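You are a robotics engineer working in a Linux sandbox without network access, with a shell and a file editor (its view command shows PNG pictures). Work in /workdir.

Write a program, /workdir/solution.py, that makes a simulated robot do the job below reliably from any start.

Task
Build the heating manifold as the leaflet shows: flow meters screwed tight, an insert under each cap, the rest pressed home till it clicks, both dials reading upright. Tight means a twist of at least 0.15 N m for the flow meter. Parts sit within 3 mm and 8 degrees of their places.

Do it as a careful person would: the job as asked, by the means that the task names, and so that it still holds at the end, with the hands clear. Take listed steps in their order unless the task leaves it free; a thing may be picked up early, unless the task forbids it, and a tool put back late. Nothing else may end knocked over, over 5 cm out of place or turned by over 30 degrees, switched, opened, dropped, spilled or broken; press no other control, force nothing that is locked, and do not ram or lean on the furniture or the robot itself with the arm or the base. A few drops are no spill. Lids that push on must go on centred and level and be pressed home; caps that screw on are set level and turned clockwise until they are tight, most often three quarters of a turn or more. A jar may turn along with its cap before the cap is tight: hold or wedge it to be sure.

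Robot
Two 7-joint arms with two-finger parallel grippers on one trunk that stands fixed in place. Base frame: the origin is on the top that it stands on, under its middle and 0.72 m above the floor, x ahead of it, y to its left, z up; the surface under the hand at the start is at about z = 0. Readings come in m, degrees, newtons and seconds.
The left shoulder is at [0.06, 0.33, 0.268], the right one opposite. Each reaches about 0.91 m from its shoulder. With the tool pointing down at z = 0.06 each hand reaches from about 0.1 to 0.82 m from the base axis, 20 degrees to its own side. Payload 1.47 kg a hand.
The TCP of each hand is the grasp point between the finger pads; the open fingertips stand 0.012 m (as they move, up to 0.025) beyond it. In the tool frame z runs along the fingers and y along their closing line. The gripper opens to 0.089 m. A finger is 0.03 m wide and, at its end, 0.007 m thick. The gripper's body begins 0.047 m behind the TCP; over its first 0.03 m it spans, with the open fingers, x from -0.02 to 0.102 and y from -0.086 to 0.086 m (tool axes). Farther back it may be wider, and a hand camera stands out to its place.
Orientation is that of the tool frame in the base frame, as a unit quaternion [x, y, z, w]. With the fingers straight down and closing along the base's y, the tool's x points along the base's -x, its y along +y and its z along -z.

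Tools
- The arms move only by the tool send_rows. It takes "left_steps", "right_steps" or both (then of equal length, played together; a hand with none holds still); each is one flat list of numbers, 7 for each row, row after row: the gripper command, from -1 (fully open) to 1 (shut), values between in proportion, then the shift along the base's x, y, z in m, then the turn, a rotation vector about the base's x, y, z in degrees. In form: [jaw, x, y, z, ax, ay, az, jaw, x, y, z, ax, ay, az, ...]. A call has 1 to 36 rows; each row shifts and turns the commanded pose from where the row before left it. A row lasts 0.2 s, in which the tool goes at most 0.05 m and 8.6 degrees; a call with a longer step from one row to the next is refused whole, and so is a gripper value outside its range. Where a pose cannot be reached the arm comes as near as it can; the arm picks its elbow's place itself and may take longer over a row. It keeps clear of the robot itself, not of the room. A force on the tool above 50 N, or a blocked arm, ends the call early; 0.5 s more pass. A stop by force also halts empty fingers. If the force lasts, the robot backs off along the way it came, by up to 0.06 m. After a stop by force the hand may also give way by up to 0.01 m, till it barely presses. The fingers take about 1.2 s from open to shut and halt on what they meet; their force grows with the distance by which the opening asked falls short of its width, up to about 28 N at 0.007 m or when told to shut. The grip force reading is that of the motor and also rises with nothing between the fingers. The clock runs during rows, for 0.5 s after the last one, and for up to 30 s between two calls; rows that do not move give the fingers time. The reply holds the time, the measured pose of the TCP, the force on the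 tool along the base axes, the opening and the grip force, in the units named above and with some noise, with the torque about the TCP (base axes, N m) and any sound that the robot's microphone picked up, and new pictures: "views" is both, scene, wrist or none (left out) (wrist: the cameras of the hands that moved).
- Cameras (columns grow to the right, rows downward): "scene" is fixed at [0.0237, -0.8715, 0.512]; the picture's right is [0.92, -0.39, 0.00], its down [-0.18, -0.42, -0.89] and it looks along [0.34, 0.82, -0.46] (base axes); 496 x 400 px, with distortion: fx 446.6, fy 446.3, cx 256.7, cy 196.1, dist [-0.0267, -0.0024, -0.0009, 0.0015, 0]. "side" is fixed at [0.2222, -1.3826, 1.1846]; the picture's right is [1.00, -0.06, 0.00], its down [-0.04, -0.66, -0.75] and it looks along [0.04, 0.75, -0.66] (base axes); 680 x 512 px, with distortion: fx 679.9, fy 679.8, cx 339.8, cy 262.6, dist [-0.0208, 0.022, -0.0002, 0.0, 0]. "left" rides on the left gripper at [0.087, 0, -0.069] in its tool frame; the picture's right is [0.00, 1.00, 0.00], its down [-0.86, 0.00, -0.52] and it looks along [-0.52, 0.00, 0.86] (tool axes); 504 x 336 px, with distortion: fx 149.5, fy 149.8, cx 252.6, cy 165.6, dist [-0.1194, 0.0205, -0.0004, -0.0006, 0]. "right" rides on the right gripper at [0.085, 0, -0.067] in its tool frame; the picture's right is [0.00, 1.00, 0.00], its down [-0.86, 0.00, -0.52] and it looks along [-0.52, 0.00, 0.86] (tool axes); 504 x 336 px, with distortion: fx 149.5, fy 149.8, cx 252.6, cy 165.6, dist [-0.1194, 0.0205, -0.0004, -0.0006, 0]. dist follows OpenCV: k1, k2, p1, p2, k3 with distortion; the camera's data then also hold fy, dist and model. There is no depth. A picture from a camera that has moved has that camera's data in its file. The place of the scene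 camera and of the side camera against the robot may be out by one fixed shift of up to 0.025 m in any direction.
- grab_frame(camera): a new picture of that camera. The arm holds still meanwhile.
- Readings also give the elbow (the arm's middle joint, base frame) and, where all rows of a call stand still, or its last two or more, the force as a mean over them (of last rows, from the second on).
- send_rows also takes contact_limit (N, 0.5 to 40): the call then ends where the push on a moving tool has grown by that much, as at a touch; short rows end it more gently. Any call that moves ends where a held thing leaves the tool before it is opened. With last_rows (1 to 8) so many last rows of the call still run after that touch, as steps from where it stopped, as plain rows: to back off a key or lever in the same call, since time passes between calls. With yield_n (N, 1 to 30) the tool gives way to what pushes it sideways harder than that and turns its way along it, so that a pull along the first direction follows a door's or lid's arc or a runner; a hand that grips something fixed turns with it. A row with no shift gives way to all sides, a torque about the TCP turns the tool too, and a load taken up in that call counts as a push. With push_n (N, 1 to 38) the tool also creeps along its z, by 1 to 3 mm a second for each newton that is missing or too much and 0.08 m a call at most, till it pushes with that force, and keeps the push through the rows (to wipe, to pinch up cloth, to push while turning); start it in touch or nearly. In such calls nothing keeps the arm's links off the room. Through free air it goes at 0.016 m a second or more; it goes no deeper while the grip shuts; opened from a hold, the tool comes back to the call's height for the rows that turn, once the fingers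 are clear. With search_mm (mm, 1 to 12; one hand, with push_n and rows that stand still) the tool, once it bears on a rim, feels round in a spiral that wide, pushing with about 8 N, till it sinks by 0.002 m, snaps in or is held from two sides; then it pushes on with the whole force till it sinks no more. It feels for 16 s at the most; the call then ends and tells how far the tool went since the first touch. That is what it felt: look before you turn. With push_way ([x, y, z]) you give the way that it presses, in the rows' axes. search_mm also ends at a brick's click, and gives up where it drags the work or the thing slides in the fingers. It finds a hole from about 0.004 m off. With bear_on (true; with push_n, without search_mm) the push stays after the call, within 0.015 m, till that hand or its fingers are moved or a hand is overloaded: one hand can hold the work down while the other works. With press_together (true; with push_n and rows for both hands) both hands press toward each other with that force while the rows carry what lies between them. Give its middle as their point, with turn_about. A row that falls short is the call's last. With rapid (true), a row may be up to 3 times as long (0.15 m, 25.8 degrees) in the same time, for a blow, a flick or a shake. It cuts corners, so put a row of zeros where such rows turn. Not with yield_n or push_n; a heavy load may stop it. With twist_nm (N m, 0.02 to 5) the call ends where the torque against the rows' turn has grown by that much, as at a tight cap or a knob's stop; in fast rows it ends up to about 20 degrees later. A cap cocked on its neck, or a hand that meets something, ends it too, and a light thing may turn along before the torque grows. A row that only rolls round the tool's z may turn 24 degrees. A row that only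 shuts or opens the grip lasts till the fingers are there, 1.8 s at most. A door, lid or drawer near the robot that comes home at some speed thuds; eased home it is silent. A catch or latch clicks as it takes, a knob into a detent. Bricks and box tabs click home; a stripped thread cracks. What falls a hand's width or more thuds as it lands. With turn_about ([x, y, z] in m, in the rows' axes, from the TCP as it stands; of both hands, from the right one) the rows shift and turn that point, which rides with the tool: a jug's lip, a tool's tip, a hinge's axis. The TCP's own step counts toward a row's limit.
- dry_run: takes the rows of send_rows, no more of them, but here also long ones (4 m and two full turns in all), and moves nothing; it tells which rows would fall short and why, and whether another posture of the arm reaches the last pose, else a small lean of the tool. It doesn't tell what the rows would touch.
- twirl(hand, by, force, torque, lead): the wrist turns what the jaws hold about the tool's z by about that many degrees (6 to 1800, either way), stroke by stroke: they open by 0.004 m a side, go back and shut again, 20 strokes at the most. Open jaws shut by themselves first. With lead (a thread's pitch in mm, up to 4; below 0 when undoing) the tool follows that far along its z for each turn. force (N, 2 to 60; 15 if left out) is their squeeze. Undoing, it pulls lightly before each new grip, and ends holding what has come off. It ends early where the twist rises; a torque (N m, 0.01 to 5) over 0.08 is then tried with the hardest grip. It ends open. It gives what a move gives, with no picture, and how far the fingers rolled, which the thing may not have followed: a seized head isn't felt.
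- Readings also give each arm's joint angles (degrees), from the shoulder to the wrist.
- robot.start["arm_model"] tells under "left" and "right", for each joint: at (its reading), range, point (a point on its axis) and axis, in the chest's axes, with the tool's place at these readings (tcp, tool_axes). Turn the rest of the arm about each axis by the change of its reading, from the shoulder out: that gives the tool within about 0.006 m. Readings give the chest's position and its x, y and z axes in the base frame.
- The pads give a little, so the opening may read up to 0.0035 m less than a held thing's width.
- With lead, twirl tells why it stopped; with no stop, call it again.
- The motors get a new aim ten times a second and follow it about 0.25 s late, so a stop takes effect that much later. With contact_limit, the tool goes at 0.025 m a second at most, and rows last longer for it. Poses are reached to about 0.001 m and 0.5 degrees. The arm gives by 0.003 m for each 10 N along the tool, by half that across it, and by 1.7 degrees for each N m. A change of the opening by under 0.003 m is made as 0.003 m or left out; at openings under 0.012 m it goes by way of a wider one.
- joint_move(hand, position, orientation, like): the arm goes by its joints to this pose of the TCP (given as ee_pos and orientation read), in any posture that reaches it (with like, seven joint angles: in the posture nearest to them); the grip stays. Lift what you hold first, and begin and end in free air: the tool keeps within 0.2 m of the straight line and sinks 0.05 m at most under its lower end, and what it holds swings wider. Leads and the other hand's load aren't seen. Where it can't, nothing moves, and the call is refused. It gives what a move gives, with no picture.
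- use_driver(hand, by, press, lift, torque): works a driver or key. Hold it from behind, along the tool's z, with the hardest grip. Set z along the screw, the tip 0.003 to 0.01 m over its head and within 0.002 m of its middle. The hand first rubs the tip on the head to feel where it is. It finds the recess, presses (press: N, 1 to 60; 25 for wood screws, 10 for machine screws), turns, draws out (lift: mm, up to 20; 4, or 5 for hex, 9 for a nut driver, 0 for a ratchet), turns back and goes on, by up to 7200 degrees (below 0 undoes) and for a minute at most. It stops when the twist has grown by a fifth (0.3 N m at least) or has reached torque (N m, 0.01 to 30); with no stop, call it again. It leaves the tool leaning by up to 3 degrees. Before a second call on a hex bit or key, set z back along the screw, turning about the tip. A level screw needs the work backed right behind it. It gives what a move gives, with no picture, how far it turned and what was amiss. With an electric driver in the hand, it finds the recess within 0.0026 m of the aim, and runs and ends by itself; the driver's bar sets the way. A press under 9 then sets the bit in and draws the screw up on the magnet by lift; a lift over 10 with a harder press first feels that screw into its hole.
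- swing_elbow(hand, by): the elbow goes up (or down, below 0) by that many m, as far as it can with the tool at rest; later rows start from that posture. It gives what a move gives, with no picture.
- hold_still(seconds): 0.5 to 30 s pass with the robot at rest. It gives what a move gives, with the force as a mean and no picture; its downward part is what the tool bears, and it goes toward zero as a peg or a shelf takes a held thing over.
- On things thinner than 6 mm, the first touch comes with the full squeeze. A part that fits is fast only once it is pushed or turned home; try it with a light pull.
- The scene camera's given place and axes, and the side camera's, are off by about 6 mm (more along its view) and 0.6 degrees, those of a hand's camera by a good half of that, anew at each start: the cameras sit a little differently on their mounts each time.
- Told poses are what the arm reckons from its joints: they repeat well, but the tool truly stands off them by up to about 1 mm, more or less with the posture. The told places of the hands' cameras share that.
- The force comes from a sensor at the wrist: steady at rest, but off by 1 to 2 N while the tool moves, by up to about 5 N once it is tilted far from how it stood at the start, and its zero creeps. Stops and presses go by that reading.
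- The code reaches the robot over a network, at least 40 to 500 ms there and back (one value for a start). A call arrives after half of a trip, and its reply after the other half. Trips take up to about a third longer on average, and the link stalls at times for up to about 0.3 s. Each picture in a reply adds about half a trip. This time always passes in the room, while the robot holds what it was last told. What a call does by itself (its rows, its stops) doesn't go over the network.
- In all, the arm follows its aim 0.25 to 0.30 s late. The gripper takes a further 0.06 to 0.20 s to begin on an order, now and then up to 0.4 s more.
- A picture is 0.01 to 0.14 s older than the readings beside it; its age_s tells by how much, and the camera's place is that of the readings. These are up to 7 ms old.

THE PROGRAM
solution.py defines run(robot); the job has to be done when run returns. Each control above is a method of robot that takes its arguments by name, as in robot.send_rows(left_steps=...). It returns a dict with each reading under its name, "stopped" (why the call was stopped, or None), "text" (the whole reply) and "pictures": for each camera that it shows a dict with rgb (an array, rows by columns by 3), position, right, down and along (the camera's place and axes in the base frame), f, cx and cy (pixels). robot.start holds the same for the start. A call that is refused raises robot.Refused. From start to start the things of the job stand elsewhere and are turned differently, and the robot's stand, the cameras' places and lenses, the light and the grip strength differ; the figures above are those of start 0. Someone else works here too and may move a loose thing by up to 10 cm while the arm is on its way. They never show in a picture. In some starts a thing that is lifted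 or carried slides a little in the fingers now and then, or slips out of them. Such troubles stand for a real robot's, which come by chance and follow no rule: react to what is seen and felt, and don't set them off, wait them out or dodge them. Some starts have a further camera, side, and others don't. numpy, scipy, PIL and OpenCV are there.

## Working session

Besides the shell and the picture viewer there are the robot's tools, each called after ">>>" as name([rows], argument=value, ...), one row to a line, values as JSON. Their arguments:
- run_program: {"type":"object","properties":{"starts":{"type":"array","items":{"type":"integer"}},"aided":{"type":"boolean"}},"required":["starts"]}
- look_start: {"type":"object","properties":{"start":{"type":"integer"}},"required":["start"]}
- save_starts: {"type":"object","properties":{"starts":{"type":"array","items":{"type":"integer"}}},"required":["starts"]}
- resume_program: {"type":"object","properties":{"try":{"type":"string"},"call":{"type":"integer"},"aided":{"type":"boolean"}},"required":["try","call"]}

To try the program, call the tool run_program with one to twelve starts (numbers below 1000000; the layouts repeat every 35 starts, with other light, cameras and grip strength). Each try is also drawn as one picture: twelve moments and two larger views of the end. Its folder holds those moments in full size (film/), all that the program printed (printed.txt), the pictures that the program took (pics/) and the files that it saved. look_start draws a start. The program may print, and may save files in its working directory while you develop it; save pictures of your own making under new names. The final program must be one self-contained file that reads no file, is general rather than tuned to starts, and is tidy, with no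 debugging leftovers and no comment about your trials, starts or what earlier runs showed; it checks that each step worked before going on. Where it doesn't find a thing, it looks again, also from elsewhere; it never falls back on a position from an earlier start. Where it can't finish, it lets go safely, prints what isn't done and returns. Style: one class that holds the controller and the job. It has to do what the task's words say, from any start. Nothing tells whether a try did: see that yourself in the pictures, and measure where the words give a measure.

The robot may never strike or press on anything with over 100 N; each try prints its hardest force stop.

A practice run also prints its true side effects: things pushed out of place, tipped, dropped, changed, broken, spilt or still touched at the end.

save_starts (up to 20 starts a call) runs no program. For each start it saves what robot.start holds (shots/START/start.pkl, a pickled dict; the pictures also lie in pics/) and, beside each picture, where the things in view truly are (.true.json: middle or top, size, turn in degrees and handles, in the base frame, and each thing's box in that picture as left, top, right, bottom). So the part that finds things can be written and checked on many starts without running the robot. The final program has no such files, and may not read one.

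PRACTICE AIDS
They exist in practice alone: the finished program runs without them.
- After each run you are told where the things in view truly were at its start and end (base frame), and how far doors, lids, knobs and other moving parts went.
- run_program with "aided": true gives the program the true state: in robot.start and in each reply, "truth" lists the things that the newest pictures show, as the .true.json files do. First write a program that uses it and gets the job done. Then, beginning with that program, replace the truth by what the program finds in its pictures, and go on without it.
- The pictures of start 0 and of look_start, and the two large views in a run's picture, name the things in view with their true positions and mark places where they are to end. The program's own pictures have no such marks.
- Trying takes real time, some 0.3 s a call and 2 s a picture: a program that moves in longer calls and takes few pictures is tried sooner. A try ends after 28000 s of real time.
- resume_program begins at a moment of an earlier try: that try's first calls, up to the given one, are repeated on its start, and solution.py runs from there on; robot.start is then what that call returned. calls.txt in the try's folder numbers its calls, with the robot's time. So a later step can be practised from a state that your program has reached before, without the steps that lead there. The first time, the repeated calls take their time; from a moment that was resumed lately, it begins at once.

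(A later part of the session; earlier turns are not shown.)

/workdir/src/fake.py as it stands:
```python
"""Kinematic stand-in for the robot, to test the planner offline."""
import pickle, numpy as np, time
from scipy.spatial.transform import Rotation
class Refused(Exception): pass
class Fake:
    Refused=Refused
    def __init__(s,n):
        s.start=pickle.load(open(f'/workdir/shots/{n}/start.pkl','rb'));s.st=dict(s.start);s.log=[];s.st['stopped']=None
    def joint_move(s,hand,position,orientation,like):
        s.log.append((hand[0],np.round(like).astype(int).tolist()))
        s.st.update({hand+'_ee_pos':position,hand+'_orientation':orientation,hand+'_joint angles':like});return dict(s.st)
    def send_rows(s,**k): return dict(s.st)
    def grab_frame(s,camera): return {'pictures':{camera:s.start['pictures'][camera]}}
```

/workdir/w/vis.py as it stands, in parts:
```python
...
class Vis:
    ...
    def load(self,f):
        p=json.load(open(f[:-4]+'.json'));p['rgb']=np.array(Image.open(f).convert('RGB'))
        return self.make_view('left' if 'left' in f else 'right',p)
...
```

View /workdir/runs/013_start0/film.png

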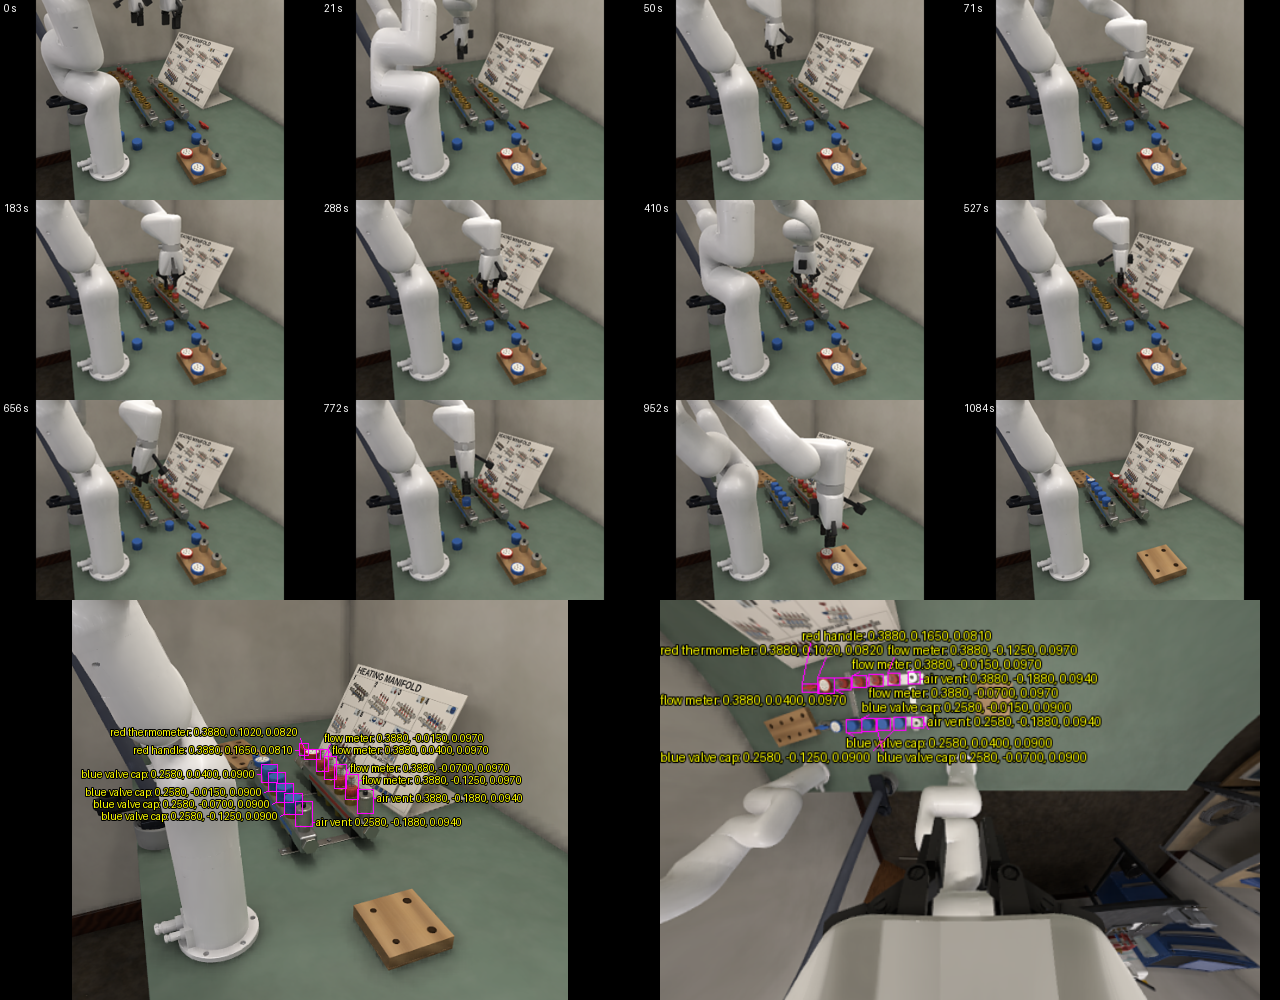

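```bash
cd /workdir/runs; f(){ grep -v '^[0-9.]*     \| view \| dry ' $1/log.txt | sed 's/np.float64//g; s/array//g' | cut -c1-170; }; f 013_start0 | tail -48; echo; grep twirl 013_start0/log.txt | cut -c1-400
```

```text
946.3 fitted (([0.9631, 0.0693, 0.    ]), (0.8703703703703703), 54, (75.04552046448407))
946.3 truth fitted air vent err [0.7 1.1 0. ] yaw -15.0 -16.0 tilt 0
946.3 JOB thermometer red
946.3 plan right thermometer [ 0.2941 -0.405   0.006 ] (165, 0, 0) 50 [-17.7 -36.    0.  170.2   0.3  45.8  -3. ]
951.6 truth hover red thermometer err [1.  0.2 0. ] yaw -28.0 -91.0 tilt 0
956.5 low [ 0.1891 -0.0576 -0.    ] 0.79 115 -1.0
956.5 truth low red thermometer err [1.2 0.2 0. ] yaw -91.0 -91.0 tilt 0
961.0 place thermometer [0.3883 0.1032 0.065 ] 2 [ 53.1  18.5   0.  106.5  -1.   55.2 130.5]
966.4 hold [-3.6 -1.7  3.2 -1.5] 1.0 82
966.4 truth held red thermometer err [ 0.3 -1.5  0. ] yaw -89.7 -153.0 tilt 0
966.4 dial -62.0
976.9 pressed [ 0.9 -2.1  0. ] snap
980.0 fitted (([ 0.9768, -1.1075,  0.    ]), (1.0), 98, (-6.923363979686966))
980.0 truth fitted red thermometer err [0.3 1.2 0. ] yaw -89.9 -92.0 tilt 0
980.0 JOB thermometer blue
980.0 plan right thermometer [ 0.2919 -0.4784  0.006 ] (90, 0, 0) 47 [-32.5 -27.7   0.  165.1   0.5  42.7  57. ]
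986.5 truth hover red thermometer err [ -95.3 -580.8  -59. ] yaw -90.0 -92.0 tilt 0
991.4 low [-0.1327 -0.072   0.    ] 0.89 114 -2.0
991.4 truth low red thermometer err [ -95.2 -580.7  -59. ] yaw -92.0 -92.0 tilt 0
996.7 place thermometer [0.2583 0.1031 0.065 ] 2 [ 65.6   6.4   0.  122.8  -0.8  50.7 156. ]
1001.5 hold [-1.9 -1.5  3.3 -0.5] 1.0 84
1001.5 truth held red thermometer err [-129.6    1.1   39.7] yaw -89.7 -92.0 tilt 0
1001.5 dial -2.0
1008.0 pressed [-0.388  -0.7514  0.008 ] snap
1011.2 fitted (([ 1.3404, -1.777 ,  0.    ]), (1.0), 98, (-1.923363979686965))
1011.2 truth fitted red thermometer err [-129.7    1.1    0. ] yaw -89.9 -92.0 tilt 0
1011.2 JOB handle red
1011.2 plan right handle [ 0.4473 -0.2633  0.    ] (90, 0, 0) 57 [  9.8   0.2   0.  143.9   0.8  35.9  91.5]
1017.8 truth hover red handle err [ 2.1 -0.3  0. ] yaw -81.8 -82.0 tilt 0
1022.7 low [ 0.0296 -0.2322 -0.    ] 0.94 69 8.26
1022.7 truth low red handle err [ 2.4 -0.3  0. ] yaw -81.7 -82.0 tilt 0
1027.0 place handle [0.3883 0.1657 0.071 ] 3 [ 56.8  29.4   0.   93.8  -1.1  56.9 147. ]
1031.5 hold [-0.3 -1.8  0.9  0.7] 0.97 37
1031.5 truth held red handle err [-0.2 -1.2  0.4] yaw -90.0 -90.0 tilt 0
1042.3 pressed [-0.2 -1.6  0.3] snap
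1045.9 fitted (([ 1.5955, -2.2504,  0.    ]), (1.0), 54, (0.17739649214682582))
1045.9 truth fitted red handle err [ 0.2532  0.7493 -0.    ] yaw -89.9 -90.0 tilt 0
1045.9 JOB handle blue
1045.9 plan right handle [ 0.3994 -0.2531  0.    ] (90, -15, 0) 90 [  5.7  -7.8   0.  152.6  25.4  37.6  70.5]
1052.6 truth hover red handle err [  11.6 -418.1  -71. ] yaw -85.5 -90.0 tilt 0
1057.5 low [-0.3342  0.0979  0.0895] 0.86 58 3.82
1057.5 truth low red handle err [  11.5 -417.8  -71. ] yaw -86.2 -90.0 tilt 0
1062.4 place handle [0.2583 0.1656 0.071 ] 4 [ 66.7  10.4   0.  125.4  12.4  31.2 147. ]
1068.2 hold [-0.6 -2.3  0.9  0.4] 0.85 26
1068.2 truth held red handle err [-130.1    0.9   31. ] yaw -89.7 -90.0 tilt 0
1074.5 pressed [-0.2 -1.2  0. ] snap
1077.8 fitted (([ 1.3628, -0.9726,  0.    ]), (0.9622641509433962), 53, (-0.23869164782172775))
1077.8 truth fitted red handle err [-129.7    0.6   -0. ] yaw -89.9 -90.0 tilt 0

139.4     twirl l [ 0.3878 -0.1253  0.1091] [  13   35   49  103  -31   57 -166]  F [0.4, 0.2, -0.1] w 0.0403 {'fingers rolled': 1050.0, 'strokes': 7}
161.8     twirl l [ 0.3884 -0.1248  0.1092] [ 34  27  23 104 -13  52 -30]  F [-0.1, 0.1, 0.2] w 0.0397 {'stopped': 'the twist at the wrist rose to the torque asked for', 'fingers rolled': 19.0, 'strokes': 2}
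263.2     twirl l [ 0.3883 -0.0697  0.1086] [  11   24   43  114  -21   50 -152]  F [0.0, 0.0, 0.1] w 0.0403 {'fingers rolled': 1010.0, 'strokes': 7}
287.9     twirl l [ 0.3885 -0.0703  0.1086] [ 27  20  25 115 -11  49 -24]  F [0.3, -0.1, 0.2] w 0.0397 {'stopped': 'the twist at the wrist rose to the torque asked for', 'fingers rolled': 86.0, 'strokes': 3}
388.1     twirl r [ 0.3879 -0.0154  0.1082] [ 38   7   6 129  -1  44 155]  F [-0.2, 0.4, 0.7] w 0.0408 {'fingers rolled': 1070.0, 'strokes': 7}
410.0     twirl r [ 0.3879 -0.0151  0.1079] [ 26   8  18 130  -4  44  -6]  F [-0.4, 0.1, 0.6] w 0.0403 {'stopped': 'the twist at the wrist rose to the torque asked for', 'fingers rolled': 9.0, 'strokes': 2}
526.7     twirl l [0.3886 0.0403 0.1042] [  16    6   25  133   -3   42 -156]  F [0.1, 0.4, 0.0] w 0.0392 {'fingers rolled': 1040.0, 'strokes': 7}
550.3     twirl l [0.3886 0.0404 0.1038] [ 25   5  16 133  -2  42  26]  F [0.2, 0.4, -0.2] w 0.0397 {'stopped': 'the twist at the wrist rose to the torque asked for', 'fingers rolled': 40.0, 'strokes': 2}
```

```bash
cd /workdir/runs; f(){ grep -v '^[0-9.]*     \| view \| dry ' $1/log.txt | sed 's/np.float64//g; s/array//g' | cut -c1-170; }; f 013_start10 | grep -v 'truth hover\|truth low\|truth fitted' | awk '$1>500' | head -150
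```

```text
528.9 fitted (([0.4402, 0.3906, 0.    ]), (0.9411764705882353), 34, (-30.361325904354686))
528.9 JOB valve insert None
528.9 plan right valve insert [0.2826 0.2649 0.006 ] (240, 0, 0) 74 [69.2 39.1  0.  81.9  0.9 59.   9. ]
547.2 plan right valve insert [0.266  0.3182 0.006 ] (240, 0, 0) 74 [72.  50.2  0.  62.9  0.8 66.9 12. ]
564.4 plan right valve insert [0.253  0.3719 0.006 ] (240, 15, 0) 88 [76.  47.5  0.  71.6 -6.5 46.6 19.5]
582.0 low [-0.3042 -0.5566 -0.0815] 0.95 40 -0.0
585.6 place valve insert [ 0.2581 -0.0745  0.0655] 8 [ 57.8 -11.2   0.  140.9  -9.4  63.8 153. ]
590.6 hold [-2.  -2.6 -0.  -0.8] 0.48 27
590.6 truth held valve insert err [-0.1 -1.7 -0.6] yaw -240.4 134.0 tilt 0
595.8 pressed [-0.4 -1.5 -1. ] None
598.3 fitted None
598.3 JOB valve insert None
598.3 plan right valve insert [0.266  0.3179 0.006 ] (105, 0, 0) 92 [ 72.   50.1   0.   63.1   0.8  66.8 147. ]
609.2 gone valve insert None [0.298  0.2104 0.006 ]
634.5 gone valve insert None [0.2824 0.2644 0.006 ]
642.3 new valve insert None [0.2926 0.2124 0.006 ] 0.88 17
650.3 new valve insert None [0.2797 0.2663 0.006 ] 0.88 17
650.3 plan left valve insert [0.2692 0.3179 0.006 ] (180, -15, 0) 88 [  2.7 -28.7  -0.  163.    1.5  60.7   1.5]
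667.2 low [ 0.4703  0.0288 -0.126 ] 0.84 38 -0.0
670.9 place valve insert [ 0.258  -0.0195  0.0655] 6 [ 60.3   5.   -0.  122.4   0.5  67.6   0. ]
675.1 hold [-0.3892  0.5999  0.5558  0.2279] 0.59 17
675.1 truth held valve insert err [-0.2  1.   0.4] yaw -150.0 -136.0 tilt 0
689.4 pressed [-0.228   0.1857 -0.2732] None
691.9 fitted None
691.9 JOB valve insert None
691.9 plan left valve insert [0.2785 0.2649 0.006 ] (240, -15, 0) 102 [  4.4 -34.4  -0.  168.1  17.9  54.3  52.5]
704.1 low [ 0.8247  0.2559 -0.221 ] 0.77 39 -0.0
708.2 place valve insert [0.258  0.0355 0.0655] 7 [ 54.9  -4.2  -0.  133.3   1.9  65.3   9. ]
710.5 hold [-1.3  0.7  1.7  0.2] 0.7 20
710.5 truth held valve insert err [-0.0544  0.2672 -0.2029] yaw -194.8 179.0 tilt 0
721.1 pressed [ 0.57   -0.1238 -0.4707] None
723.9 fitted None
723.9 JOB valve insert None
723.9 plan left valve insert [0.2923 0.2116 0.006 ] (180, -15, -0.009) 121 [ 21.8 -16.3  -0.  153.4   7.7  57.1  16.5]
729.0 new handle red [ 0.3448 -0.0438  0.    ] 0.68 22
737.0 plan left valve insert [0.2907 0.2116 0.006 ] (180, 0, -0.009) 148 [ 26.1 -29.7  -0.  166.5  -1.   43.2  27. ]
749.2 plan right valve insert [0.2922 0.212  0.006 ] (180, 0, -0.009) 145 [66.  30.9  0.  95.5  0.  53.7 66. ]
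768.9 plan right valve insert [0.2934 0.2123 0.006 ] (0, 0, 0.009) 131 [  66.    31.     0.    95.2   -0.1   53.7 -114. ]
776.5 plan right valve insert [0.2934 0.2123 0.006 ] (0, 15, 0.009) 147 [  60.7   36.8    0.    84.7   14.7   66.7 -126. ]
787.8 low [-1.3  0.9 -0.3] 0.8 20 -0.0
794.3 plan right valve insert [0.2928 0.2075 0.006 ] (180, -15, -0.009) 171 [60.8 35.9  0.  86.2 14.3 66.  54. ]
810.4 plan left valve insert [0.2923 0.2103 0.006 ] (0, 0, 0.009) 184 [  26.2  -29.2   -0.   166.1   -0.8   43.  -153. ]
821.4 plan left valve insert [0.2923 0.2103 0.006 ] (0, 15, 0.009) 173 [  22.   -16.2   -0.   153.4    6.2   56.9 -162. ]
832.1 low [-1.5  1.1 -0.4] 0.75 20 -0.0
838.1 JOB cap blue
864.3 new cap blue [ 0.2616 -0.3107  0.    ] 0.84 45
864.3 plan right cap [ 0.2811 -0.1964  0.    ] (300, 0, 0) 36 [ 31.  -28.4   0.  169.5  -0.5  38.9 -88.5]
869.5 gone handle red [ 0.346  -0.0418  0.    ]
869.5 new flow meter red [ 0.5    -0.0571  0.012 ] 0.71 17
876.0 plan left cap [ 0.2803 -0.1955  0.    ] (105, 0, 0) 54 [ 67.3  28.4  -0.  102.9  -0.4  48.7  -7.5]
894.0 low [-0.6416  0.1377  0.    ] 0.98 58 -0.0
898.1 place cap [ 0.2581 -0.0745  0.075 ] 3 [ 64.    1.9  -0.  128.2  -0.8  49.7 -10.5]
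901.1 hold [-0.6  0.9  0.8 -2.6] 1.0 33
901.1 truth held blue valve cap err [-0.1784  0.5558  0.4002] yaw -90.0 -102.0 tilt 0
912.4 pressed [ -0.2   0.1 -16.4] snap
915.2 fitted (([-0.943 ,  0.3425,  0.    ]), (0.9833333333333333), 60, (0.0001699927252693585))
915.2 JOB cap blue
915.2 plan left cap [ 0.207  -0.1818  0.    ] (210, 0, 0) 29 [ 73.9  22.2  -0.  112.7   0.7  45.1 103.5]
926.5 low [-0.8412 -0.8784  0.    ] 0.78 23 -0.0
930.2 place cap [ 0.258  -0.0195  0.075 ] 3 [ 60.3  -7.1  -0.  138.    0.5  49.  120. ]
933.4 hold [-1.1 -0.1  0.6 -0.9] 0.87 31
933.4 truth held blue valve cap err [0.3122 0.5171 0.299 ] yaw -60.0 -77.0 tilt 0
941.5 pressed [-0.127   0.0997 -0.2997] snap
944.0 fitted (([-0.1467,  0.0417,  0.    ]), (0.847457627118644), 59, (29.983624177252473))
944.0 JOB cap blue
944.0 plan left cap [ 0.26   -0.3116  0.    ] (240, 0, 0) 32 [ 72.1  49.1  -0.   68.    1.4  62.9 132. ]
953.6 low [-0.4709 -0.3436  0.    ] 0.88 56 -0.0
957.4 place cap [0.258  0.0355 0.075 ] 3 [ 56.  -16.4  -0.  147.4   0.7  48.6 115.5]
960.1 hold [-0.3  0.2 -0.1 -2.2] 0.83 30
960.1 truth held blue valve cap err [0.4 1.3 0. ] yaw -90.0 -107.0 tilt 0
966.5 pressed [ 0.2205 -0.0455 -0.1006] snap
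969.2 fitted (([ 0.4867, -0.1138,  0.    ]), (0.847457627118644), 59, (-0.00040050931600054654))
969.2 JOB cap blue
969.2 plan left cap [ 0.1196 -0.164   0.    ] (225, -15, 0) 60 [ 79.6  12.3  -0.  129.3  26.   32.4 103.5]
979.5 low [-0.9927  0.2354  0.266 ] 0.73 60 -0.0
983.1 place cap [0.2579 0.0905 0.075 ] 3 [ 52.2 -12.5  -0.  141.1  -3.1  66.   -6. ]
987.5 hold [-1.6  0.8  0.8 -2.7] 0.97 34
987.5 truth held blue valve cap err [ 0.7011  0.1281 -0.2807] yaw -195.0 -174.0 tilt 0
993.9 pressed [ 0.3 -0.3 -1. ] snap
996.6 fitted (([-0.7164,  0.0028,  0.    ]), (0.9833333333333333), 60, (-105.04585622291265))
996.6 JOB air vent None
996.6 plan left air vent [ 0.2537 -0.3779  0.014 ] (105, 15, 0) 50 [75.  47.7 -0.  69.5 -0.7 47.8  0. ]
1011.7 plan left air vent [ 0.2523 -0.3779  0.014 ] (60, 15, 0) 67 [ 72.   53.   -0.   58.8  12.1  58.6 -54. ]
1024.8 plan right air vent [ 0.2716 -0.4468  0.014 ] (150, 0, 0) 68 [-29.  -39.1   0.  169.9  -0.5  49.2   1.5]
1041.0 low [-2.3 -0.2  0. ] 0.77 66 -0.0
1044.5 place air vent [ 0.3881 -0.1369  0.0655] 3 [ 30.5 -10.1   0.  142.7   0.7  47.4   0. ]
1047.5 hold [-2.2 -1.3  0.8  2.3] 0.87 46
1047.5 truth held air vent err [2.4 0.9 0.6] yaw -29.7 -15.0 tilt 0
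1069.0 pressed [ 1.6 -0.2  0.7] None
1070.3 place air vent [ 0.3881 -0.1369  0.0655] 17 [ 30.4 -10.1   0.  142.6   0.6  47.6  75. ]
1072.9 hold [-0.7 -2.2 -2.9 -5.4] 0.7 53
1072.9 truth held air vent err [ 1.1 -2.4 -0.3] yaw -104.9 -90.0 tilt 1
1078.4 pressed [ 1.6 -3.2 -1.7] snap
1081.2 fitted (([ 3.2241, -2.0104,  0.    ]), (0.5636363636363636), 55, (-14.865053653183445))
1081.2 JOB air vent None
1081.2 plan right air vent [ 0.2522 -0.3776  0.014 ] (165, -15, 0) 56 [-14.1 -33.4   0.  164.    1.   64.4   0. ]
1091.4 low [-3.5 -0.2  0.9] 0.67 57 -0.0
1095.1 place air vent [ 0.2581 -0.137   0.0655] 2 [ 44.6 -18.2   0.  147.5  -0.6  65.9   0. ]
1097.4 hold [-3.2 -1.2  0.   1.3] 0.67 45
1097.4 truth held air vent err [ 2.   2.2 -0.6] yaw -30.0 -14.0 tilt 0
1108.5 pressed [ 2.4 -0.1 -0.7] snap
1111.2 fitted (([1.3282, 0.8983, 0.    ]), (0.64), 50, (60.002243665574895))
1111.2 JOB thermometer red
1111.2 plan left thermometer [ 0.1931 -0.3925  0.006 ] (60, 15, 0) 98 [ 76.6  52.9  -0.   61.1  12.5  55.6 -49.5]
1128.0 low [ 0.1071 -0.1849  0.0287] 0.99 118 17.0
1132.0 place thermometer [0.3879 0.1531 0.065 ] 6 [  20.3   -7.2   -0.   137.8   17.7   57.8 -127.5]
1137.5 hold [-1.1  1.4  1.6 -0.3] 0.99 87
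1137.5 truth held red thermometer err [ 1.2  1.2 -0.2] yaw -89.9 -92.0 tilt 0
1137.5 dial -1.0
1148.8 pressed [ 1.4  0.1 -0.2] snap
1151.6 fitted (([-0.1113,  0.2364,  0.    ]), (1.0), 101, (1.0456364572957757))
1151.6 JOB thermometer blue
1151.6 plan right thermometer [ 0.2127 -0.4621  0.006 ] (135, -15, 0) 102 [-41.8 -30.9   0.  164.4   0.6  61.5   3. ]
1165.7 low [-0.0512  0.1489  0.0137] 0.78 109 -119.0
1169.9 place thermometer [0.2579 0.153  0.065 ] 6 [ 63.1  10.1   0.  119.7  18.6  44.9 103.5]
1173.9 hold [-5.6 -2.2  4.5 -1. ] 0.77 84
1173.9 truth held red thermometer err [-130.3    1.4   39.6] yaw -90.0 -91.0 tilt 0
1173.9 dial 155.0
1185.8 pressed [-0.5 -1.7 10.9] None
1191.2 place thermometer [0.2579 0.153  0.065 ] 20 [ 73.7  16.7   0.  108.5 -17.   59.2 -69. ]
1196.3 hold [-5.6 -1.4  3.7 -1.9] 0.95 84
1196.3 truth held red thermometer err [-130.     2.    40.2] yaw -89.9 -91.0 tilt 0
1196.3 dial -161.0
```

```bash
cd /workdir/runs; grep -v ' dry ' 013_start10/log.txt | sed 's/np.float64//g; s/array//g' | cut -c1-260 | awk '$1>526 && $1<668'
```

```text
526.7     twirl r [0.3882 0.0897 0.1087] [ 62  20 -10 112   4  48  31]  F [0.0, 0.1, -0.3] w 0.0405 {'stopped': 'the twist at the wrist rose to the torque asked for', 'fingers rolled': 1064.0, 'strokes': 8}
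528.9     send_rows r [0.3881 0.0899 0.1626] [ 62  16 -10 109   3  56  32]  F [0.0, 0.1, -0.4] w 0.0405 
528.9 view right
528.9 fitted (([0.4402, 0.3906, 0.    ]), (0.9411764705882353), 34, (-30.361325904354686))
528.9 truth fitted flow meter err [-0.0765  0.5883  0.    ] yaw -120.4 -106.0 tilt 0
528.9 JOB valve insert None
528.9 plan right valve insert [0.2826 0.2649 0.006 ] (240, 0, 0) 74 [69.2 39.1  0.  81.9  0.9 59.   9. ]
537.2     send_rows r [0.3881 0.0898 0.1627] [ 62  16 -10 109   3  56  32]  F [0.0, 0.2, -0.3] w 0.0345 
538.4     joint_move r [0.3888 0.0903 0.2247] [ 61  12 -10 103   2  65  32] 6.0 F [-0.1, 0.2, -0.1] w 0.0345 
540.1     joint_move r [0.282  0.2648 0.1063] [70 39  0 82  0 60  9] 1.0 F [-0.2, -0.3, -0.4] w 0.0345 
540.1 view right
540.1 truth hover valve insert err [-0.4472 -0.8501 -0.5   ] yaw -90.0 -76.0 tilt 0
545.1     send_rows r [0.2805 0.2645 0.051 ] [70 43  0 85  0 52 10]  F [0.2, 0.2, -0.6] w 0.0345 
545.1 view right
547.2     send_rows r [0.2792 0.2637 0.1069] [69 38  0 83  0 59 10]  F [0.2, 0.3, 0.0] w 0.0345 
547.2 view right
547.2 plan right valve insert [0.266  0.3182 0.006 ] (240, 0, 0) 74 [72.  50.2  0.  62.9  0.8 66.9 12. ]
555.0     send_rows r [0.2791 0.2637 0.1069] [69 39  0 82  0 59 10]  F [0.2, 0.3, 0.0] w 0.0345 
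556.5     joint_move r [0.2657 0.3183 0.1065] [72 50  1 62 -1 67 13] 1.0 F [0.1, 0.1, -0.2] w 0.0345 
556.5 view right
556.5 truth hover valve insert err [ 0.1807 -0.5809 -0.5   ] yaw -90.0 -76.0 tilt 0
562.2     send_rows r [0.2664 0.3169 0.0517] [72 53  1 67 -1 60 13]  F [-0.2, 0.0, -0.2] w 0.0345 
562.2 view right
564.4     send_rows r [0.2669 0.3177 0.1059] [71 50  2 63 -1 67 13]  F [-0.1, -0.4, -0.5] w 0.0345 
564.4 view right
564.4 plan right valve insert [0.253  0.3719 0.006 ] (240, 15, 0) 88 [76.  47.5  0.  71.6 -6.5 46.6 19.5]
574.5     send_rows r [0.267  0.3179 0.1061] [71 50  2 63 -1 67 13]  F [-0.3, 0.3, -0.2] w 0.0345 
576.0     joint_move r [0.2507 0.3671 0.1092] [76 47 -1 72 -5 47 19] 2.0 F [-0.2, 0.1, -0.8] w 0.0345 
576.0 view right
576.0 truth hover valve insert err [ 0.5  1.  -0.5] yaw -90.0 -76.0 tilt 0
582.0     send_rows r [0.2511 0.3685 0.0556] [76 52  0 72 -5 41 19]  F [-0.4, -0.1, -0.9] w 0.0345 
582.0 view right
582.0 low [-0.3042 -0.5566 -0.0815] 0.95 40 -0.0
582.0 truth low valve insert err [-0.2  1.  -0.5] yaw -90.0 -76.0 tilt 0
583.8     send_rows r [0.2508 0.368  0.0551] [76 52 -1 73 -6 40 19]  F [-0.5, 0.1, -1.2] w 0.0219 
585.6     send_rows r [0.2507 0.3683 0.0983] [76 48  0 72 -6 45 19]  F [-0.4, 0.0, -1.7] w 0.0219 
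585.6 place valve insert [ 0.2581 -0.0745  0.0655] 8 [ 57.8 -11.2   0.  140.9  -9.4  63.8 153. ]
588.4     joint_move r [0.2807 0.116  0.2696] [ 66   3   1 106  -8  70  86] 1.0 F [-0.2, 0.2, -0.8] w 0.0219 
590.6     joint_move r [ 0.2581 -0.0697  0.152 ] [ 58 -11   0 141  -9  64 153] 0.0 F [0.1, 0.3, 0.1] w 0.0219 
590.6 view right
590.6 hold [-2.  -2.6 -0.  -0.8] 0.48 27
590.6 truth held valve insert err [-0.1 -1.7 -0.6] yaw -240.4 134.0 tilt 0
592.6     send_rows r [ 0.2586 -0.0691  0.1361] [ 58 -10   0 142  -9  60 153]  F [0.3, 0.2, 0.4] w 0.0219 
595.8     send_rows r [ 0.2579 -0.0711  0.1136] [ 57  -7   0 144 -10  57 154]  F [-0.1, 0.0, 1.3] w 0.0219 {'stopped': 'stopped in row 2 (right hand): it sank and bears again, or is held from two sides; the commanded pose is now the measured one', 'the right t
595.8 pressed [-0.4 -1.5 -1. ] None
596.9     send_rows r [ 0.2579 -0.0711  0.1135] [ 57  -7   0 144 -10  57 154]  F [0.2, 0.1, 0.8] w 0.0303 
598.3     send_rows r [ 0.2579 -0.0707  0.1688] [ 57 -13   1 139  -8  67 152]  F [0.0, 0.1, 0.5] w 0.0303 
598.3 view right
598.3 fitted None
598.3 truth fitted valve insert err [0.0549 0.4848 0.    ] yaw -240.4 133.0 tilt 0
598.3 JOB valve insert None
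598.3 plan right valve insert [0.266  0.3179 0.006 ] (105, 0, 0) 92 [ 72.   50.1   0.   63.1   0.8  66.8 147. ]
606.7     send_rows r [ 0.2581 -0.0707  0.1685] [ 57 -13   1 139  -8  67 152]  F [-0.1, 0.0, 0.6] w 0.0336 
609.2     joint_move r [0.2655 0.3177 0.1059] [ 73  50   0  62   0  68 147] 1.0 F [-0.5, 0.1, -0.6] w 0.0336 
609.2 view right
609.2 gone valve insert None [0.298  0.2104 0.006 ]
609.2 truth hover valve insert err [ 2.9 -0.3 -0.5] yaw -90.0 -76.0 tilt 0
615.6     send_rows r [0.2695 0.3181 0.0521] [ 72  54  -1  66   0  60 147]  F [0.1, 0.0, -0.3] w 0.0336 
615.6 view right
617.8     send_rows r [0.2689 0.3177 0.1067] [ 72  50  -1  63   1  67 147]  F [-0.1, 0.1, -0.5] w 0.0336 
617.8 view right
621.2     joint_move r [ 0.3772 -0.0989  0.5472] [ 40   0  -4  61   0 119  74] 4.0 F [-0.2, 0.5, 0.0] w 0.0336 
623.6     joint_move r [ 0.2456 -0.3305  0.6283] [  0 -20   0  59   0 141   0] 1.0 F [0.0, 0.1, -0.4] w 0.0336 
626.4     joint_move l [0.3344 0.3827 0.2007] [-11 -37   0 154   0  63  49] 1.0 F [0.4, -0.2, 0.3] w 0.0396 
626.4 view left
630.0     joint_move l [0.2457 0.33   0.6285] [  3 -20  -1  59   0 141   1] 3.0 F [0.2, 0.1, 0.1] w 0.0396 
631.8     joint_move r [ 0.3282 -0.1383  0.5509] [ 34 -12   1  73   0 119  20] 1.0 F [-0.3, 0.2, -0.3] w 0.0336 
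634.5     joint_move r [0.2556 0.228  0.2008] [69 25  2 89 -1 66 41] 2.0 F [0.1, 0.3, -0.4] w 0.0336 
634.5 view right
634.5 gone valve insert None [0.2824 0.2644 0.006 ]
637.9     joint_move r [ 0.3271 -0.1396  0.5503] [ 35 -12   0  74  -1 118  21] 1.0 F [0.1, 0.3, -0.1] w 0.0336 
639.6     joint_move r [ 0.2458 -0.3298  0.6286] [  0 -20   0  59   0 140   0] 1.0 F [-0.3, 0.5, -0.3] w 0.0336 
642.3     joint_move l [0.3927 0.3079 0.1999] [  3 -25   1 146   0  59   3] 1.0 F [0.3, 0.2, 0.2] w 0.0396 
642.3 view left
642.3 new valve insert None [0.2926 0.2124 0.006 ] 0.88 17
645.0     joint_move l [0.2866 0.4949 0.2004] [-36 -38   0 154   0  63  54] 0.0 F [0.4, -0.1, 0.2] w 0.0396 
645.0 view left
647.1     joint_move l [0.3928 0.4481 0.2004] [-20 -21   0 142   0  58  70] 0.0 F [0.4, 0.0, 0.2] w 0.0396 
647.1 view left
650.3     joint_move l [0.1923 0.0837 0.2002] [ 59 -38   2 154   1  63  60] 2.0 F [0.8, 0.4, 0.2] w 0.0396 
650.3 view left
650.3 new valve insert None [0.2797 0.2663 0.006 ] 0.88 17
650.3 plan left valve insert [0.2692 0.3179 0.006 ] (180, -15, 0) 88 [  2.7 -28.7  -0.  163.    1.5  60.7   1.5]
658.4     send_rows l [0.1931 0.0839 0.2004] [ 59 -38   2 154   2  63  60]  F [0.7, 0.4, 0.2] w 0.0336 
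660.5     joint_move l [0.2742 0.3179 0.1098] [  2 -29   0 163   1  61   2] 1.0 F [0.4, 0.0, 0.4] w 0.0336 
660.5 view left
660.5 truth hover valve insert err [-0.1862  0.575  -0.5   ] yaw -90.0 -76.0 tilt 0
667.2     send_rows l [0.2708 0.3188 0.0547] [  2 -19   0 167   1  47   2]  F [0.3, 0.3, 0.2] w 0.0336 
667.2 view left
667.2 low [ 0.4703  0.0288 -0.126 ] 0.84 38 -0.0
667.2 truth low valve insert err [ 0.3007  0.5462 -0.5   ] yaw -90.0 -76.0 tilt 0
```

```bash
cd /workdir/runs; f(){ grep -v '^[0-9.]*     \| view \| dry ' $1/log.txt | sed 's/np.float64//g; s/array//g' | cut -c1-130; }; f 013_start3 | grep 'JOB\|plan\|pressed\|dial\|LOST\|ASIDE\|calib\|gone\|thermo' ; echo; f 013_start26 | grep 'JOB\|plan\|pressed\|dial\|LOST\|ASIDE\|calib\|gone\|thermo'; cat 013_start3/pics/$(ls 013_start3/pics | grep json | tail -1) | head -c 1500
```

```text
33.9 calibrated 0.88 2057 [0.3226 0.2074] -0.01 {'right': ([ 0.0015, -0.001 ,  0.0034,  0.0014, -0.0041,  0.0015]), 'left': ([ 0.0
33.9 new thermometer blue [ 0.2616 -0.2345  0.006 ] 0.85 80
33.9 new thermometer red [ 0.273  -0.1625  0.006 ] 0.78 80
33.9 JOB flow meter red
33.9 plan left flow meter [0.2411 0.6257 0.012 ] (135, 0, 0) 30 [ -58.5  -12.3   -0.   151.7   -0.    40.6 -103.5]
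60.7 pressed [-0.5 -0.7  4.5] None
159.6 JOB flow meter red
159.6 plan left flow meter [0.2461 0.5714 0.012 ] (225, 0, 0) 31 [-52.4 -21.2  -0.  159.5   0.2  41.7  -7.5]
196.0 pressed [ 0.9 -0.8  4.5] None
287.9 JOB flow meter red
287.9 plan left flow meter [0.2341 0.6816 0.012 ] (285, 0, 0) 31 [-63.7  -3.7  -0.  142.8  -0.9  40.9  42. ]
323.5 pressed [-0.1 -0.2  4.5] None
410.8 JOB flow meter red
410.8 plan left flow meter [0.2547 0.5194 0.012 ] (195, 0, 0) 35 [-44.4 -29.3  -0.  165.4  -1.   43.8 -28.5]
431.0 pressed [ 0.1 -0.3  4.9] None
520.0 JOB valve insert None
520.0 plan left valve insert [0.1795 0.6198 0.006 ] (210, 0, 0) 79 [-67.6 -18.6  -0.  158.2  -0.1  40.4 -37.5]
537.7 plan left valve insert [0.1746 0.6735 0.006 ] (210, 0, 0) 75 [-71.5  -8.7  -0.  148.9   0.6  39.8 -42. ]
552.0 plan left valve insert [0.1879 0.564  0.006 ] (195, 0, 0) 81 [-61.3 -29.9  -0.  166.6   0.2  43.3 -46.5]
581.1 pressed [ 0.0566  0.5713 -0.3887] None
583.6 JOB valve insert None
583.6 plan left valve insert [0.1939 0.5099 0.006 ] (225, -15, 0) 89 [-51.7 -25.2  -0.  160.5  -3.1  59.6  -4.5]
612.6 pressed [-1.6  1.4 -0.6] None
615.0 JOB valve insert None
615.0 plan left valve insert [0.1802 0.6189 0.006 ] (240, -15, 0) 103 [-66.3  -6.7  -0.  143.9  -2.6  57.7  -4.5]
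640.1 pressed [-0.9378  0.4498 -0.7946] None
642.4 JOB valve insert None
642.4 plan left valve insert [0.175  0.6741 0.006 ] (240, -15, 0) 103 [-69.9   2.1  -0.  133.9  -3.7  58.8  -7.5]
665.2 pressed [-1.4 -0.1 -0.5] None
667.7 JOB cap blue
667.7 plan left cap [ 0.2839 -0.0112  0.    ] (135, 0, 0) 28 [ 56.7   2.1  -0.  140.7  -0.4  37.2  12. ]
692.6 pressed [ 0.6631 -0.3247 -0.1986] snap
695.0 JOB cap blue
695.0 plan left cap [ 0.1735 -0.0585  0.    ] (105, 0, 0) 33 [ 73.7   1.6  -0.  141.4   0.3  37.1  -1.5]
720.0 pressed [ 0.9 -1.3 -0.9] snap
722.5 JOB cap blue
722.5 plan left cap [0.1901 0.0369 0.    ] (45, 0, 0) 39 [ 66.1 -13.8  -0.  157.9   0.1  35.9 -69. ]
743.7 pressed [ 0.4236 -0.9812  0.2024] snap
746.2 JOB cap blue
746.2 plan right cap [ 0.3095 -0.0966  0.    ] (225, 0, 0) 59 [ 43.   -9.6   0.  153.9  -0.5  35.7  -1.5]
772.6 pressed [ 0.4681 -0.2117 -0.1973] snap
775.0 JOB air vent None
778.3 plan right air vent [ 0.3344 -0.1724  0.014 ] (210, 0, 0) 26 [ 29.9 -19.7   0.  156.8  -0.2  42.9   0. ]
797.4 pressed [ 0.9184 -0.1716 -0.7002] snap
800.0 JOB air vent None
800.0 plan right air vent [ 0.3227 -0.2433  0.014 ] (195, 0, 0) 31 [ 18.3 -29.2   0.  164.    0.4  45.2   3. ]
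819.5 pressed [ 0.846  -0.2746 -0.6009] snap
822.2 JOB thermometer red
822.2 plan left thermometer [ 0.2724 -0.162   0.006 ] (120, 0, 0) 68 [ 66.5  20.8  -0.  111.1   0.9  48.2   6. ]
832.7 truth hover red thermometer err [-1.1 -0.3  0. ] yaw -103.0 -99.0 tilt 0
836.7 truth low red thermometer err [-1.5 -0.6  0. ] yaw -99.0 -99.0 tilt 0
840.6 place thermometer [0.3876 0.3524 0.065 ] 3 [ -4.1 -21.6  -0.  152.    0.2  49.4 -51. ]
844.4 truth held red thermometer err [ 0.6456 -0.2102  0.0004] yaw -89.9 -86.0 tilt 0
844.4 dial 6.0
855.8 pressed [-0.1508 -0.811   0.0132] snap
858.3 truth fitted red thermometer err [-0.3747  0.4336  0.    ] yaw -90.0 -92.0 tilt 0
858.3 JOB thermometer blue
858.3 plan left thermometer [ 0.2615 -0.2347  0.006 ] (165, -15, 0) 71 [66.3 40.1 -0.  78.8 11.  71.  46.5]
867.3 truth hover red thermometer err [-126.5 -586.3  -59. ] yaw -102.0 -92.0 tilt 0
873.4 truth low red thermometer err [-127.2 -586.5  -59. ] yaw -99.0 -92.0 tilt 0
876.7 place thermometer [0.2576 0.3525 0.065 ] 3 [ -4.3 -37.6  -0.  160.5  -2.3  72.   -6. ]
880.6 truth held red thermometer err [-130.8    0.7   39.6] yaw -90.2 -92.0 tilt 0
880.6 dial 173.0

34.8 calibrated 0.78 2116 [ 0.3226 -0.1923] 0.1 {'right': ([-0.0059, -0.0006,  0.0033, -0.0009,  0.0064, -0.0039]), 'left': ([ 0.0
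34.8 new thermometer blue [ 0.2213 -0.6231  0.006 ] 0.64 67
34.8 JOB flow meter red
34.8 plan left flow meter [0.1761 0.0413 0.012 ] (105, 0, 0) 31 [ 68.2 -19.7  -0.  158.3   0.8  41.4  -7.5]
69.3 pressed [ 0.2 -0.3  4.5] None
157.8 JOB flow meter red
157.8 plan right flow meter [0.2075 0.0856 0.012 ] (270, 0, 0) 57 [ 70.5   4.7   0.  132.7  -0.1  42.6 -19.5]
198.9 pressed [0.4 0.1 5. ] None
288.0 JOB flow meter red
288.0 plan right flow meter [0.2425 0.1298 0.012 ] (270, 0, 0) 28 [ 68.4  13.6   0.  120.8  -0.9  45.5 -21. ]
292.3 gone valve insert None [0.2272 0.2103 0.006 ]
312.6 pressed [ 0.4 -0.8  7.8] None
387.9 JOB flow meter red
387.9 plan right flow meter [0.2758 0.1732 0.012 ] (150, 0, 0) 29 [ 67.   22.5   0.  107.9  -1.   49.6  97.5]
392.0 gone valve insert None [0.1605 0.121  0.006 ]
408.6 pressed [0.2 0.4 4.8] None
498.5 JOB valve insert None
503.1 plan right valve insert [0.1277 0.0779 0.006 ] (255, -15, 0) 86 [ 80.   10.8   0.  122.7   0.9  61.4   4.5]
539.0 pressed [-0.78   -0.8537 -0.7582] None
541.5 JOB valve insert None
541.5 plan right valve insert [0.1616 0.1213 0.006 ] (270, 0, 0) 85 [ 77.4   8.7   0.  128.3  -0.9  43.  -12. ]
562.9 plan right valve insert [0.195  0.1669 0.006 ] (270, 0, 0) 81 [ 74.8  17.3   0.  116.3  -0.3  46.4 -15. ]
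580.5 plan right valve insert [0.2283 0.211  0.006 ] (270, 0, 0) 83 [ 72.5  26.1   0.  103.    1.1  50.9 -18. ]
597.3 plan right valve insert [0.1615 0.1218 0.006 ] (255, -15, 0) 97 [ 77.   19.2   0.  110.8   0.9  64.9   1.5]
627.1 pressed [-0.5543 -0.5316 -0.7555] None
629.6 JOB valve insert None
629.6 plan right valve insert [0.1947 0.1652 0.006 ] (195, 0, 0) 95 [ 74.8  17.1   0.  116.7  -0.3  46.3  60. ]
646.1 plan right valve insert [0.2269 0.2116 0.006 ] (195, 0, 0) 91 [ 73.1  26.1   0.  103.   -0.9  50.9  58.5]
662.0 plan right valve insert [0.1935 0.1675 0.006 ] (135, 0, 0) 107 [ 75.   17.4   0.  116.2  -0.   46.4 120. ]
680.1 plan right valve insert [0.2265 0.2126 0.006 ] (135, 0, 0) 106 [ 73.1  26.3   0.  102.8  -0.8  51.  118.5]
697.2 plan right valve insert [0.1941 0.1681 0.006 ] (15, 0, 0) 131 [  74.9   17.5    0.   116.    -0.1   46.5 -120. ]
719.2 plan right valve insert [0.2272 0.2125 0.006 ] (30, 0, 0) 122 [  73.1   26.3    0.   102.7   -1.    51.  -136.5]
754.9 pressed [ 1.7  0.2 -0.8] None
757.1 JOB valve insert None
757.1 plan left valve insert [0.1952 0.1678 0.006 ] (300, 15, 0) 149 [ 28.3 -31.1  25.4 162.7  11.3  61.4 162. ]
793.8 pressed [ 1.  -0.4 -0.9] None
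796.2 JOB cap blue
796.2 plan right cap [ 0.2532 -0.4265  0.    ] (150, -15, 0) 81 [-27.1 -23.9   0.  163.4   1.7  55.5   1.5]
808.8 new thermometer red [ 0.2134 -0.5503  0.006 ] 0.63 112
825.1 pressed [-0.8925 -0.3291 -0.0575] snap
827.6 JOB cap blue
827.6 plan right cap [ 0.3614 -0.3879  0.    ] (225, 0, 0) 39 [-11.  -16.7   0.  160.5  -0.5  36.2 -55.5]
832.6 gone handle blue [ 0.4193 -0.4104  0.    ]
838.4 plan right cap [ 0.3628 -0.3889  0.    ] (75, 0, 0) 58 [-11.1 -18.1   0.  159.7  -0.7  38.5  94.5]
864.5 pressed [ 0.0382  0.365  -0.5938] snap
866.9 JOB cap blue
866.9 plan right cap [ 0.1496 -0.408   0.    ] (135, -30, 0) 86 [-43.1 -29.6   0.  168.4   0.9  71.2   1.5]
893.4 pressed [-1.4 -2.  -0. ] snap
895.8 JOB cap blue
895.8 plan left cap [ 0.2107 -0.3551  0.    ] (45, 0, -0.009) 120 [ 77.8  60.1  -0.   46.8   0.6  73.1 -57. ]
928.6 pressed [  0.4  -0.4 -11.8] snap
931.1 JOB air vent None
936.8 plan right air vent [ 0.2743 -0.5444  0.014 ] (120, 0, 0) 25 [-45.  -22.7   0.  159.3  -0.   43.5  15. ]
945.9 plan right air vent [ 0.2832 -0.6149  0.014 ] (105, 0, 0) 25 [-51.9 -10.4   0.  148.3   0.8  42.1  22.5]
962.9 pressed [-0.3344 -0.7469 -0.5963] snap
965.4 JOB air vent None
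965.4 plan right air vent [ 0.2762 -0.5464  0.014 ] (135, -15, 0) 63 [-45.   -9.3   0.  144.5  -0.   59.9   0. ]
990.0 pressed [ 0.025   0.0618 -0.5421] snap
992.5 JOB thermometer red
992.5 plan right thermometer [ 0.2117 -0.549   0.006 ] (135, 0, 0) 46 [-55.3 -30.1   0.  166.6   0.3  43.4 -10.5]
996.2 truth hover red thermometer err [-0.4  1.5  0. ] yaw -87.0 -84.0 tilt 0
1000.0 truth low red thermometer err [-0.6  1.2  0. ] yaw -85.0 -84.0 tilt 0
1003.7 place thermometer [ 0.3874 -0.0472  0.065 ] 2 [ 40.7  -1.1   0.  131.9   0.5  49.2  88.5]
1008.1 truth held red thermometer err [-0.5  0.2  2. ] yaw -89.8 -83.0 tilt 0
1008.1 dial 9.0
1018.6 pressed [0.1 0.5 1.6] snap
1020.8 truth fitted red thermometer err [-0.6147  0.8329  0.    ] yaw -89.9 -91.0 tilt 0
1020.8 JOB thermometer blue
1020.8 plan right thermometer [ 0.2211 -0.6212  0.006 ] (90, 0, 0) 46 [-61.  -14.6   0.  154.5   0.6  40.1  28.5]
1027.3 truth hover red thermometer err [-165.6 -572.6  -59. ] yaw -85.0 -91.0 tilt 0
1032.0 truth low red thermometer err [-166.1 -572.1  -59. ] yaw -83.0 -91.0 tilt 0
1035.8 place thermometer [ 0.2574 -0.0474  0.065 ] 3 [ 55.  -18.2   0.  149.2  -0.4  49.  150. ]
1040.2 truth held red thermometer err [-130.6    0.6   39.8] yaw -89.9 -91.0 tilt 0
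1040.2 dial 4.0
1051.3 pressed [1.2 1.4 0.1] snap
1053.9 truth fitted red thermometer err [-130.6    0.6    0. ] yaw -89.9 -91.0 tilt 0
1053.9 JOB handle red
1053.9 plan right handle [ 0.3636 -0.4865  0.    ] (90, 0, 0) 59 [-27.2  -8.9   0.  154.1   0.4  34.8  60. ]
1081.9 pressed [1.  1.2 0.4] snap
1084.2 JOB handle blue
1084.2 plan right handle [ 0.4196 -0.4108  0.    ] (90, 0, -0.005) 79 [-13.3  -3.4   0.  148.2  -0.8  35.2  51. ]
1113.8 pressed [ 0.8  1.  -0.1] snap
{"position": [0.3627, 0.3464, 0.1986], "right": [-0.052, -0.9987, 0.0022], "down": [-0.6914, 0.0375, 0.7214], "along": [-0.7205, 0.036, -0.6925], "f": 149.5, "cx": 252.6, "cy": 165.6, "fy": 149.8, "dist": [-0.1194, 0.0205, -0.0004, -0.0006, 0], "model": "radial", "age_s": 0.11}
```

```bash
cd /workdir/src; cat dev.py; ls ../runs/013_start3/pics | head -5; ls ../runs/013_start3/pics | wc -l; grep -c ' view ' ../runs/013_start3/log.txt; head -20 ../runs/013_start3/calls.txt | cut -c1-200; python3 - <<'E'
import pickle
s=pickle.load(open('/workdir/shots/3/start.pkl','rb'))
print(s.keys())
E
grep ' dry ' ../runs/013_start3/log.txt | head -1 | cut -c1-900
```

```text
import sys;sys.path.insert(0,'/workdir')
import pickle,glob,json,time
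from solution import *
from fake import *
from PIL import Image
from scipy.optimize import least_squares
np.set_printoptions(precision=4,suppress=True,linewidth=170)
def sheet(ims,cols,f='/workdir/w/o.png'):
    H=max(i.shape[0] for i in ims);W=max(i.shape[1] for i in ims)
    o=np.zeros((H*((len(ims)+cols-1)//cols),W*cols,3),np.uint8)
    for k,i in enumerate(ims): o[(k//cols)*H:(k//cols)*H+i.shape[0],(k%cols)*W:(k%cols)*W+i.shape[1]]=i if i.ndim==3 else i[...,None]
    Image.fromarray(o).save(f)
def survey(n):
    d=pickle.load(open(glob.glob(f'/workdir/runs/012_start{n}/**/survey.pkl',recursive=True)[0],'rb'))
    for t,v in d['views']: v.rgb=v.rgb.astype(np.float32)
    b=ManifoldBuilder(Fake(n%35));b.manifold=d['manifold']
    for t,v in d['views']: v.free=b.finger_mask(v)
    return b,d
SURVEYS=[10,27,23,26,28,16,33,3]

TRUTH=pickle.load(open('/workdir/w/truth.pkl','rb'))
def draw(b,view,items,centre=None,half=40,sc=5,cover=None):
    if centre is None: u0,v0,w,h=0,0,504,250
    else:
        c=b.project(view,np.array(centre));u0,v0,w,h=int(c[0])-half,int(c[1])-half,2*half,2*half
    g=min(2.2,130/np.median(view.rgb[:200,:,1]))
    im=cv2.warpAffine(np.clip(view.rgb*g,0,255).astype(np.uint8),np.float32([[sc,0,-u0*sc],[0,sc,-v0*sc]]),(int(w*sc),int(h*sc)),flags=cv2.INTER_CUBIC)
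    for shape,pose in items:
        for _,_,uv,_ in b.outline(view,shape,pose,cover):
            for u in uv: cv2.circle(im,(int(round((u[0]-u0)*sc)),int(round((u[1]-v0)*sc))),1 if sc>3 else 0,(0,255,255),-1)
    return im
000_left.json
000_left.png
000_right.json
000_right.png
000_scene.json
164
78
1 1.1 s send_rows
2 3.9 s joint_move
3 5.4 s joint_move
4 5.6 s grab_frame
5 8.5 s joint_move
6 8.6 s grab_frame
7 11.5 s joint_move
8 11.6 s grab_frame
9 16.0 s joint_move
10 16.1 s grab_frame
11 17.0 s send_rows
12 19.1 s joint_move
13 21.1 s joint_move
14 23.6 s joint_move
15 23.7 s grab_frame
16 26.1 s joint_move
17 26.2 s grab_frame
18 28.5 s joint_move
19 28.6 s grab_frame
20 33.9 s joint_move
dict_keys(['stopped', 'text', 'clock', 'left_ee_pos', 'left_orientation', 'left_wrist_force', 'left_torque', 'left_gripper_width', 'left_grasp_force', 'left_joint angles', 'left_elbow', 'right_ee_pos', 'right_orientation', 'right_wrist_force', 'right_torque', 'right_gripper_width', 'right_grasp_force', 'right_joint angles', 'right_elbow', 'chest position', 'chest axes', 'pictures', 'arm_model'])
43.1 dry {'stopped': None, 'text': 'every row is in reach', 'every row is in reach': '', 'truth': [{'name': 'valve insert', 'centre': [0.175, 0.675, 0.024], 'size': [0.022, 0.022, 0.035], 'yaw': -83.0, 'tilt': 0, 'foot_top_z': [0.006, 0.041]}, {'name': 'valve insert', 'centre': [0.181, 0.621, 0.024], 'size': [0.022, 0.022, 0.035], 'yaw': -83.0, 'tilt': 0, 'foot_top_z': [0.006, 0.041]}, {'name': 'valve insert', 'centre': [0.188, 0.566, 0.024], 'size': [0.022, 0.022, 0.035], 'yaw': -83.0, 'tilt': 0, 'foot_top_z': [0.006, 0.041]}, {'name': 'valve insert', 'centre': [0.194, 0.511, 0.024], 'size': [0.022, 0.022, 0.035], 'yaw': -83.0, 'tilt': 0, 'foot_top_z': [0.006, 0.041]}, {'name': 'flow meter',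 'centre': [0.234, 0.682, 0.044], 'size': [0.027, 0.027, 0.064], 'yaw': -83.0, 'tilt': 0, 'foot_top_z': [0.012, 0.076]}, {'name': 'blue valve cap', 'centre': [0.174, -0.057, 0.015], 'size': [0.035, 0
```

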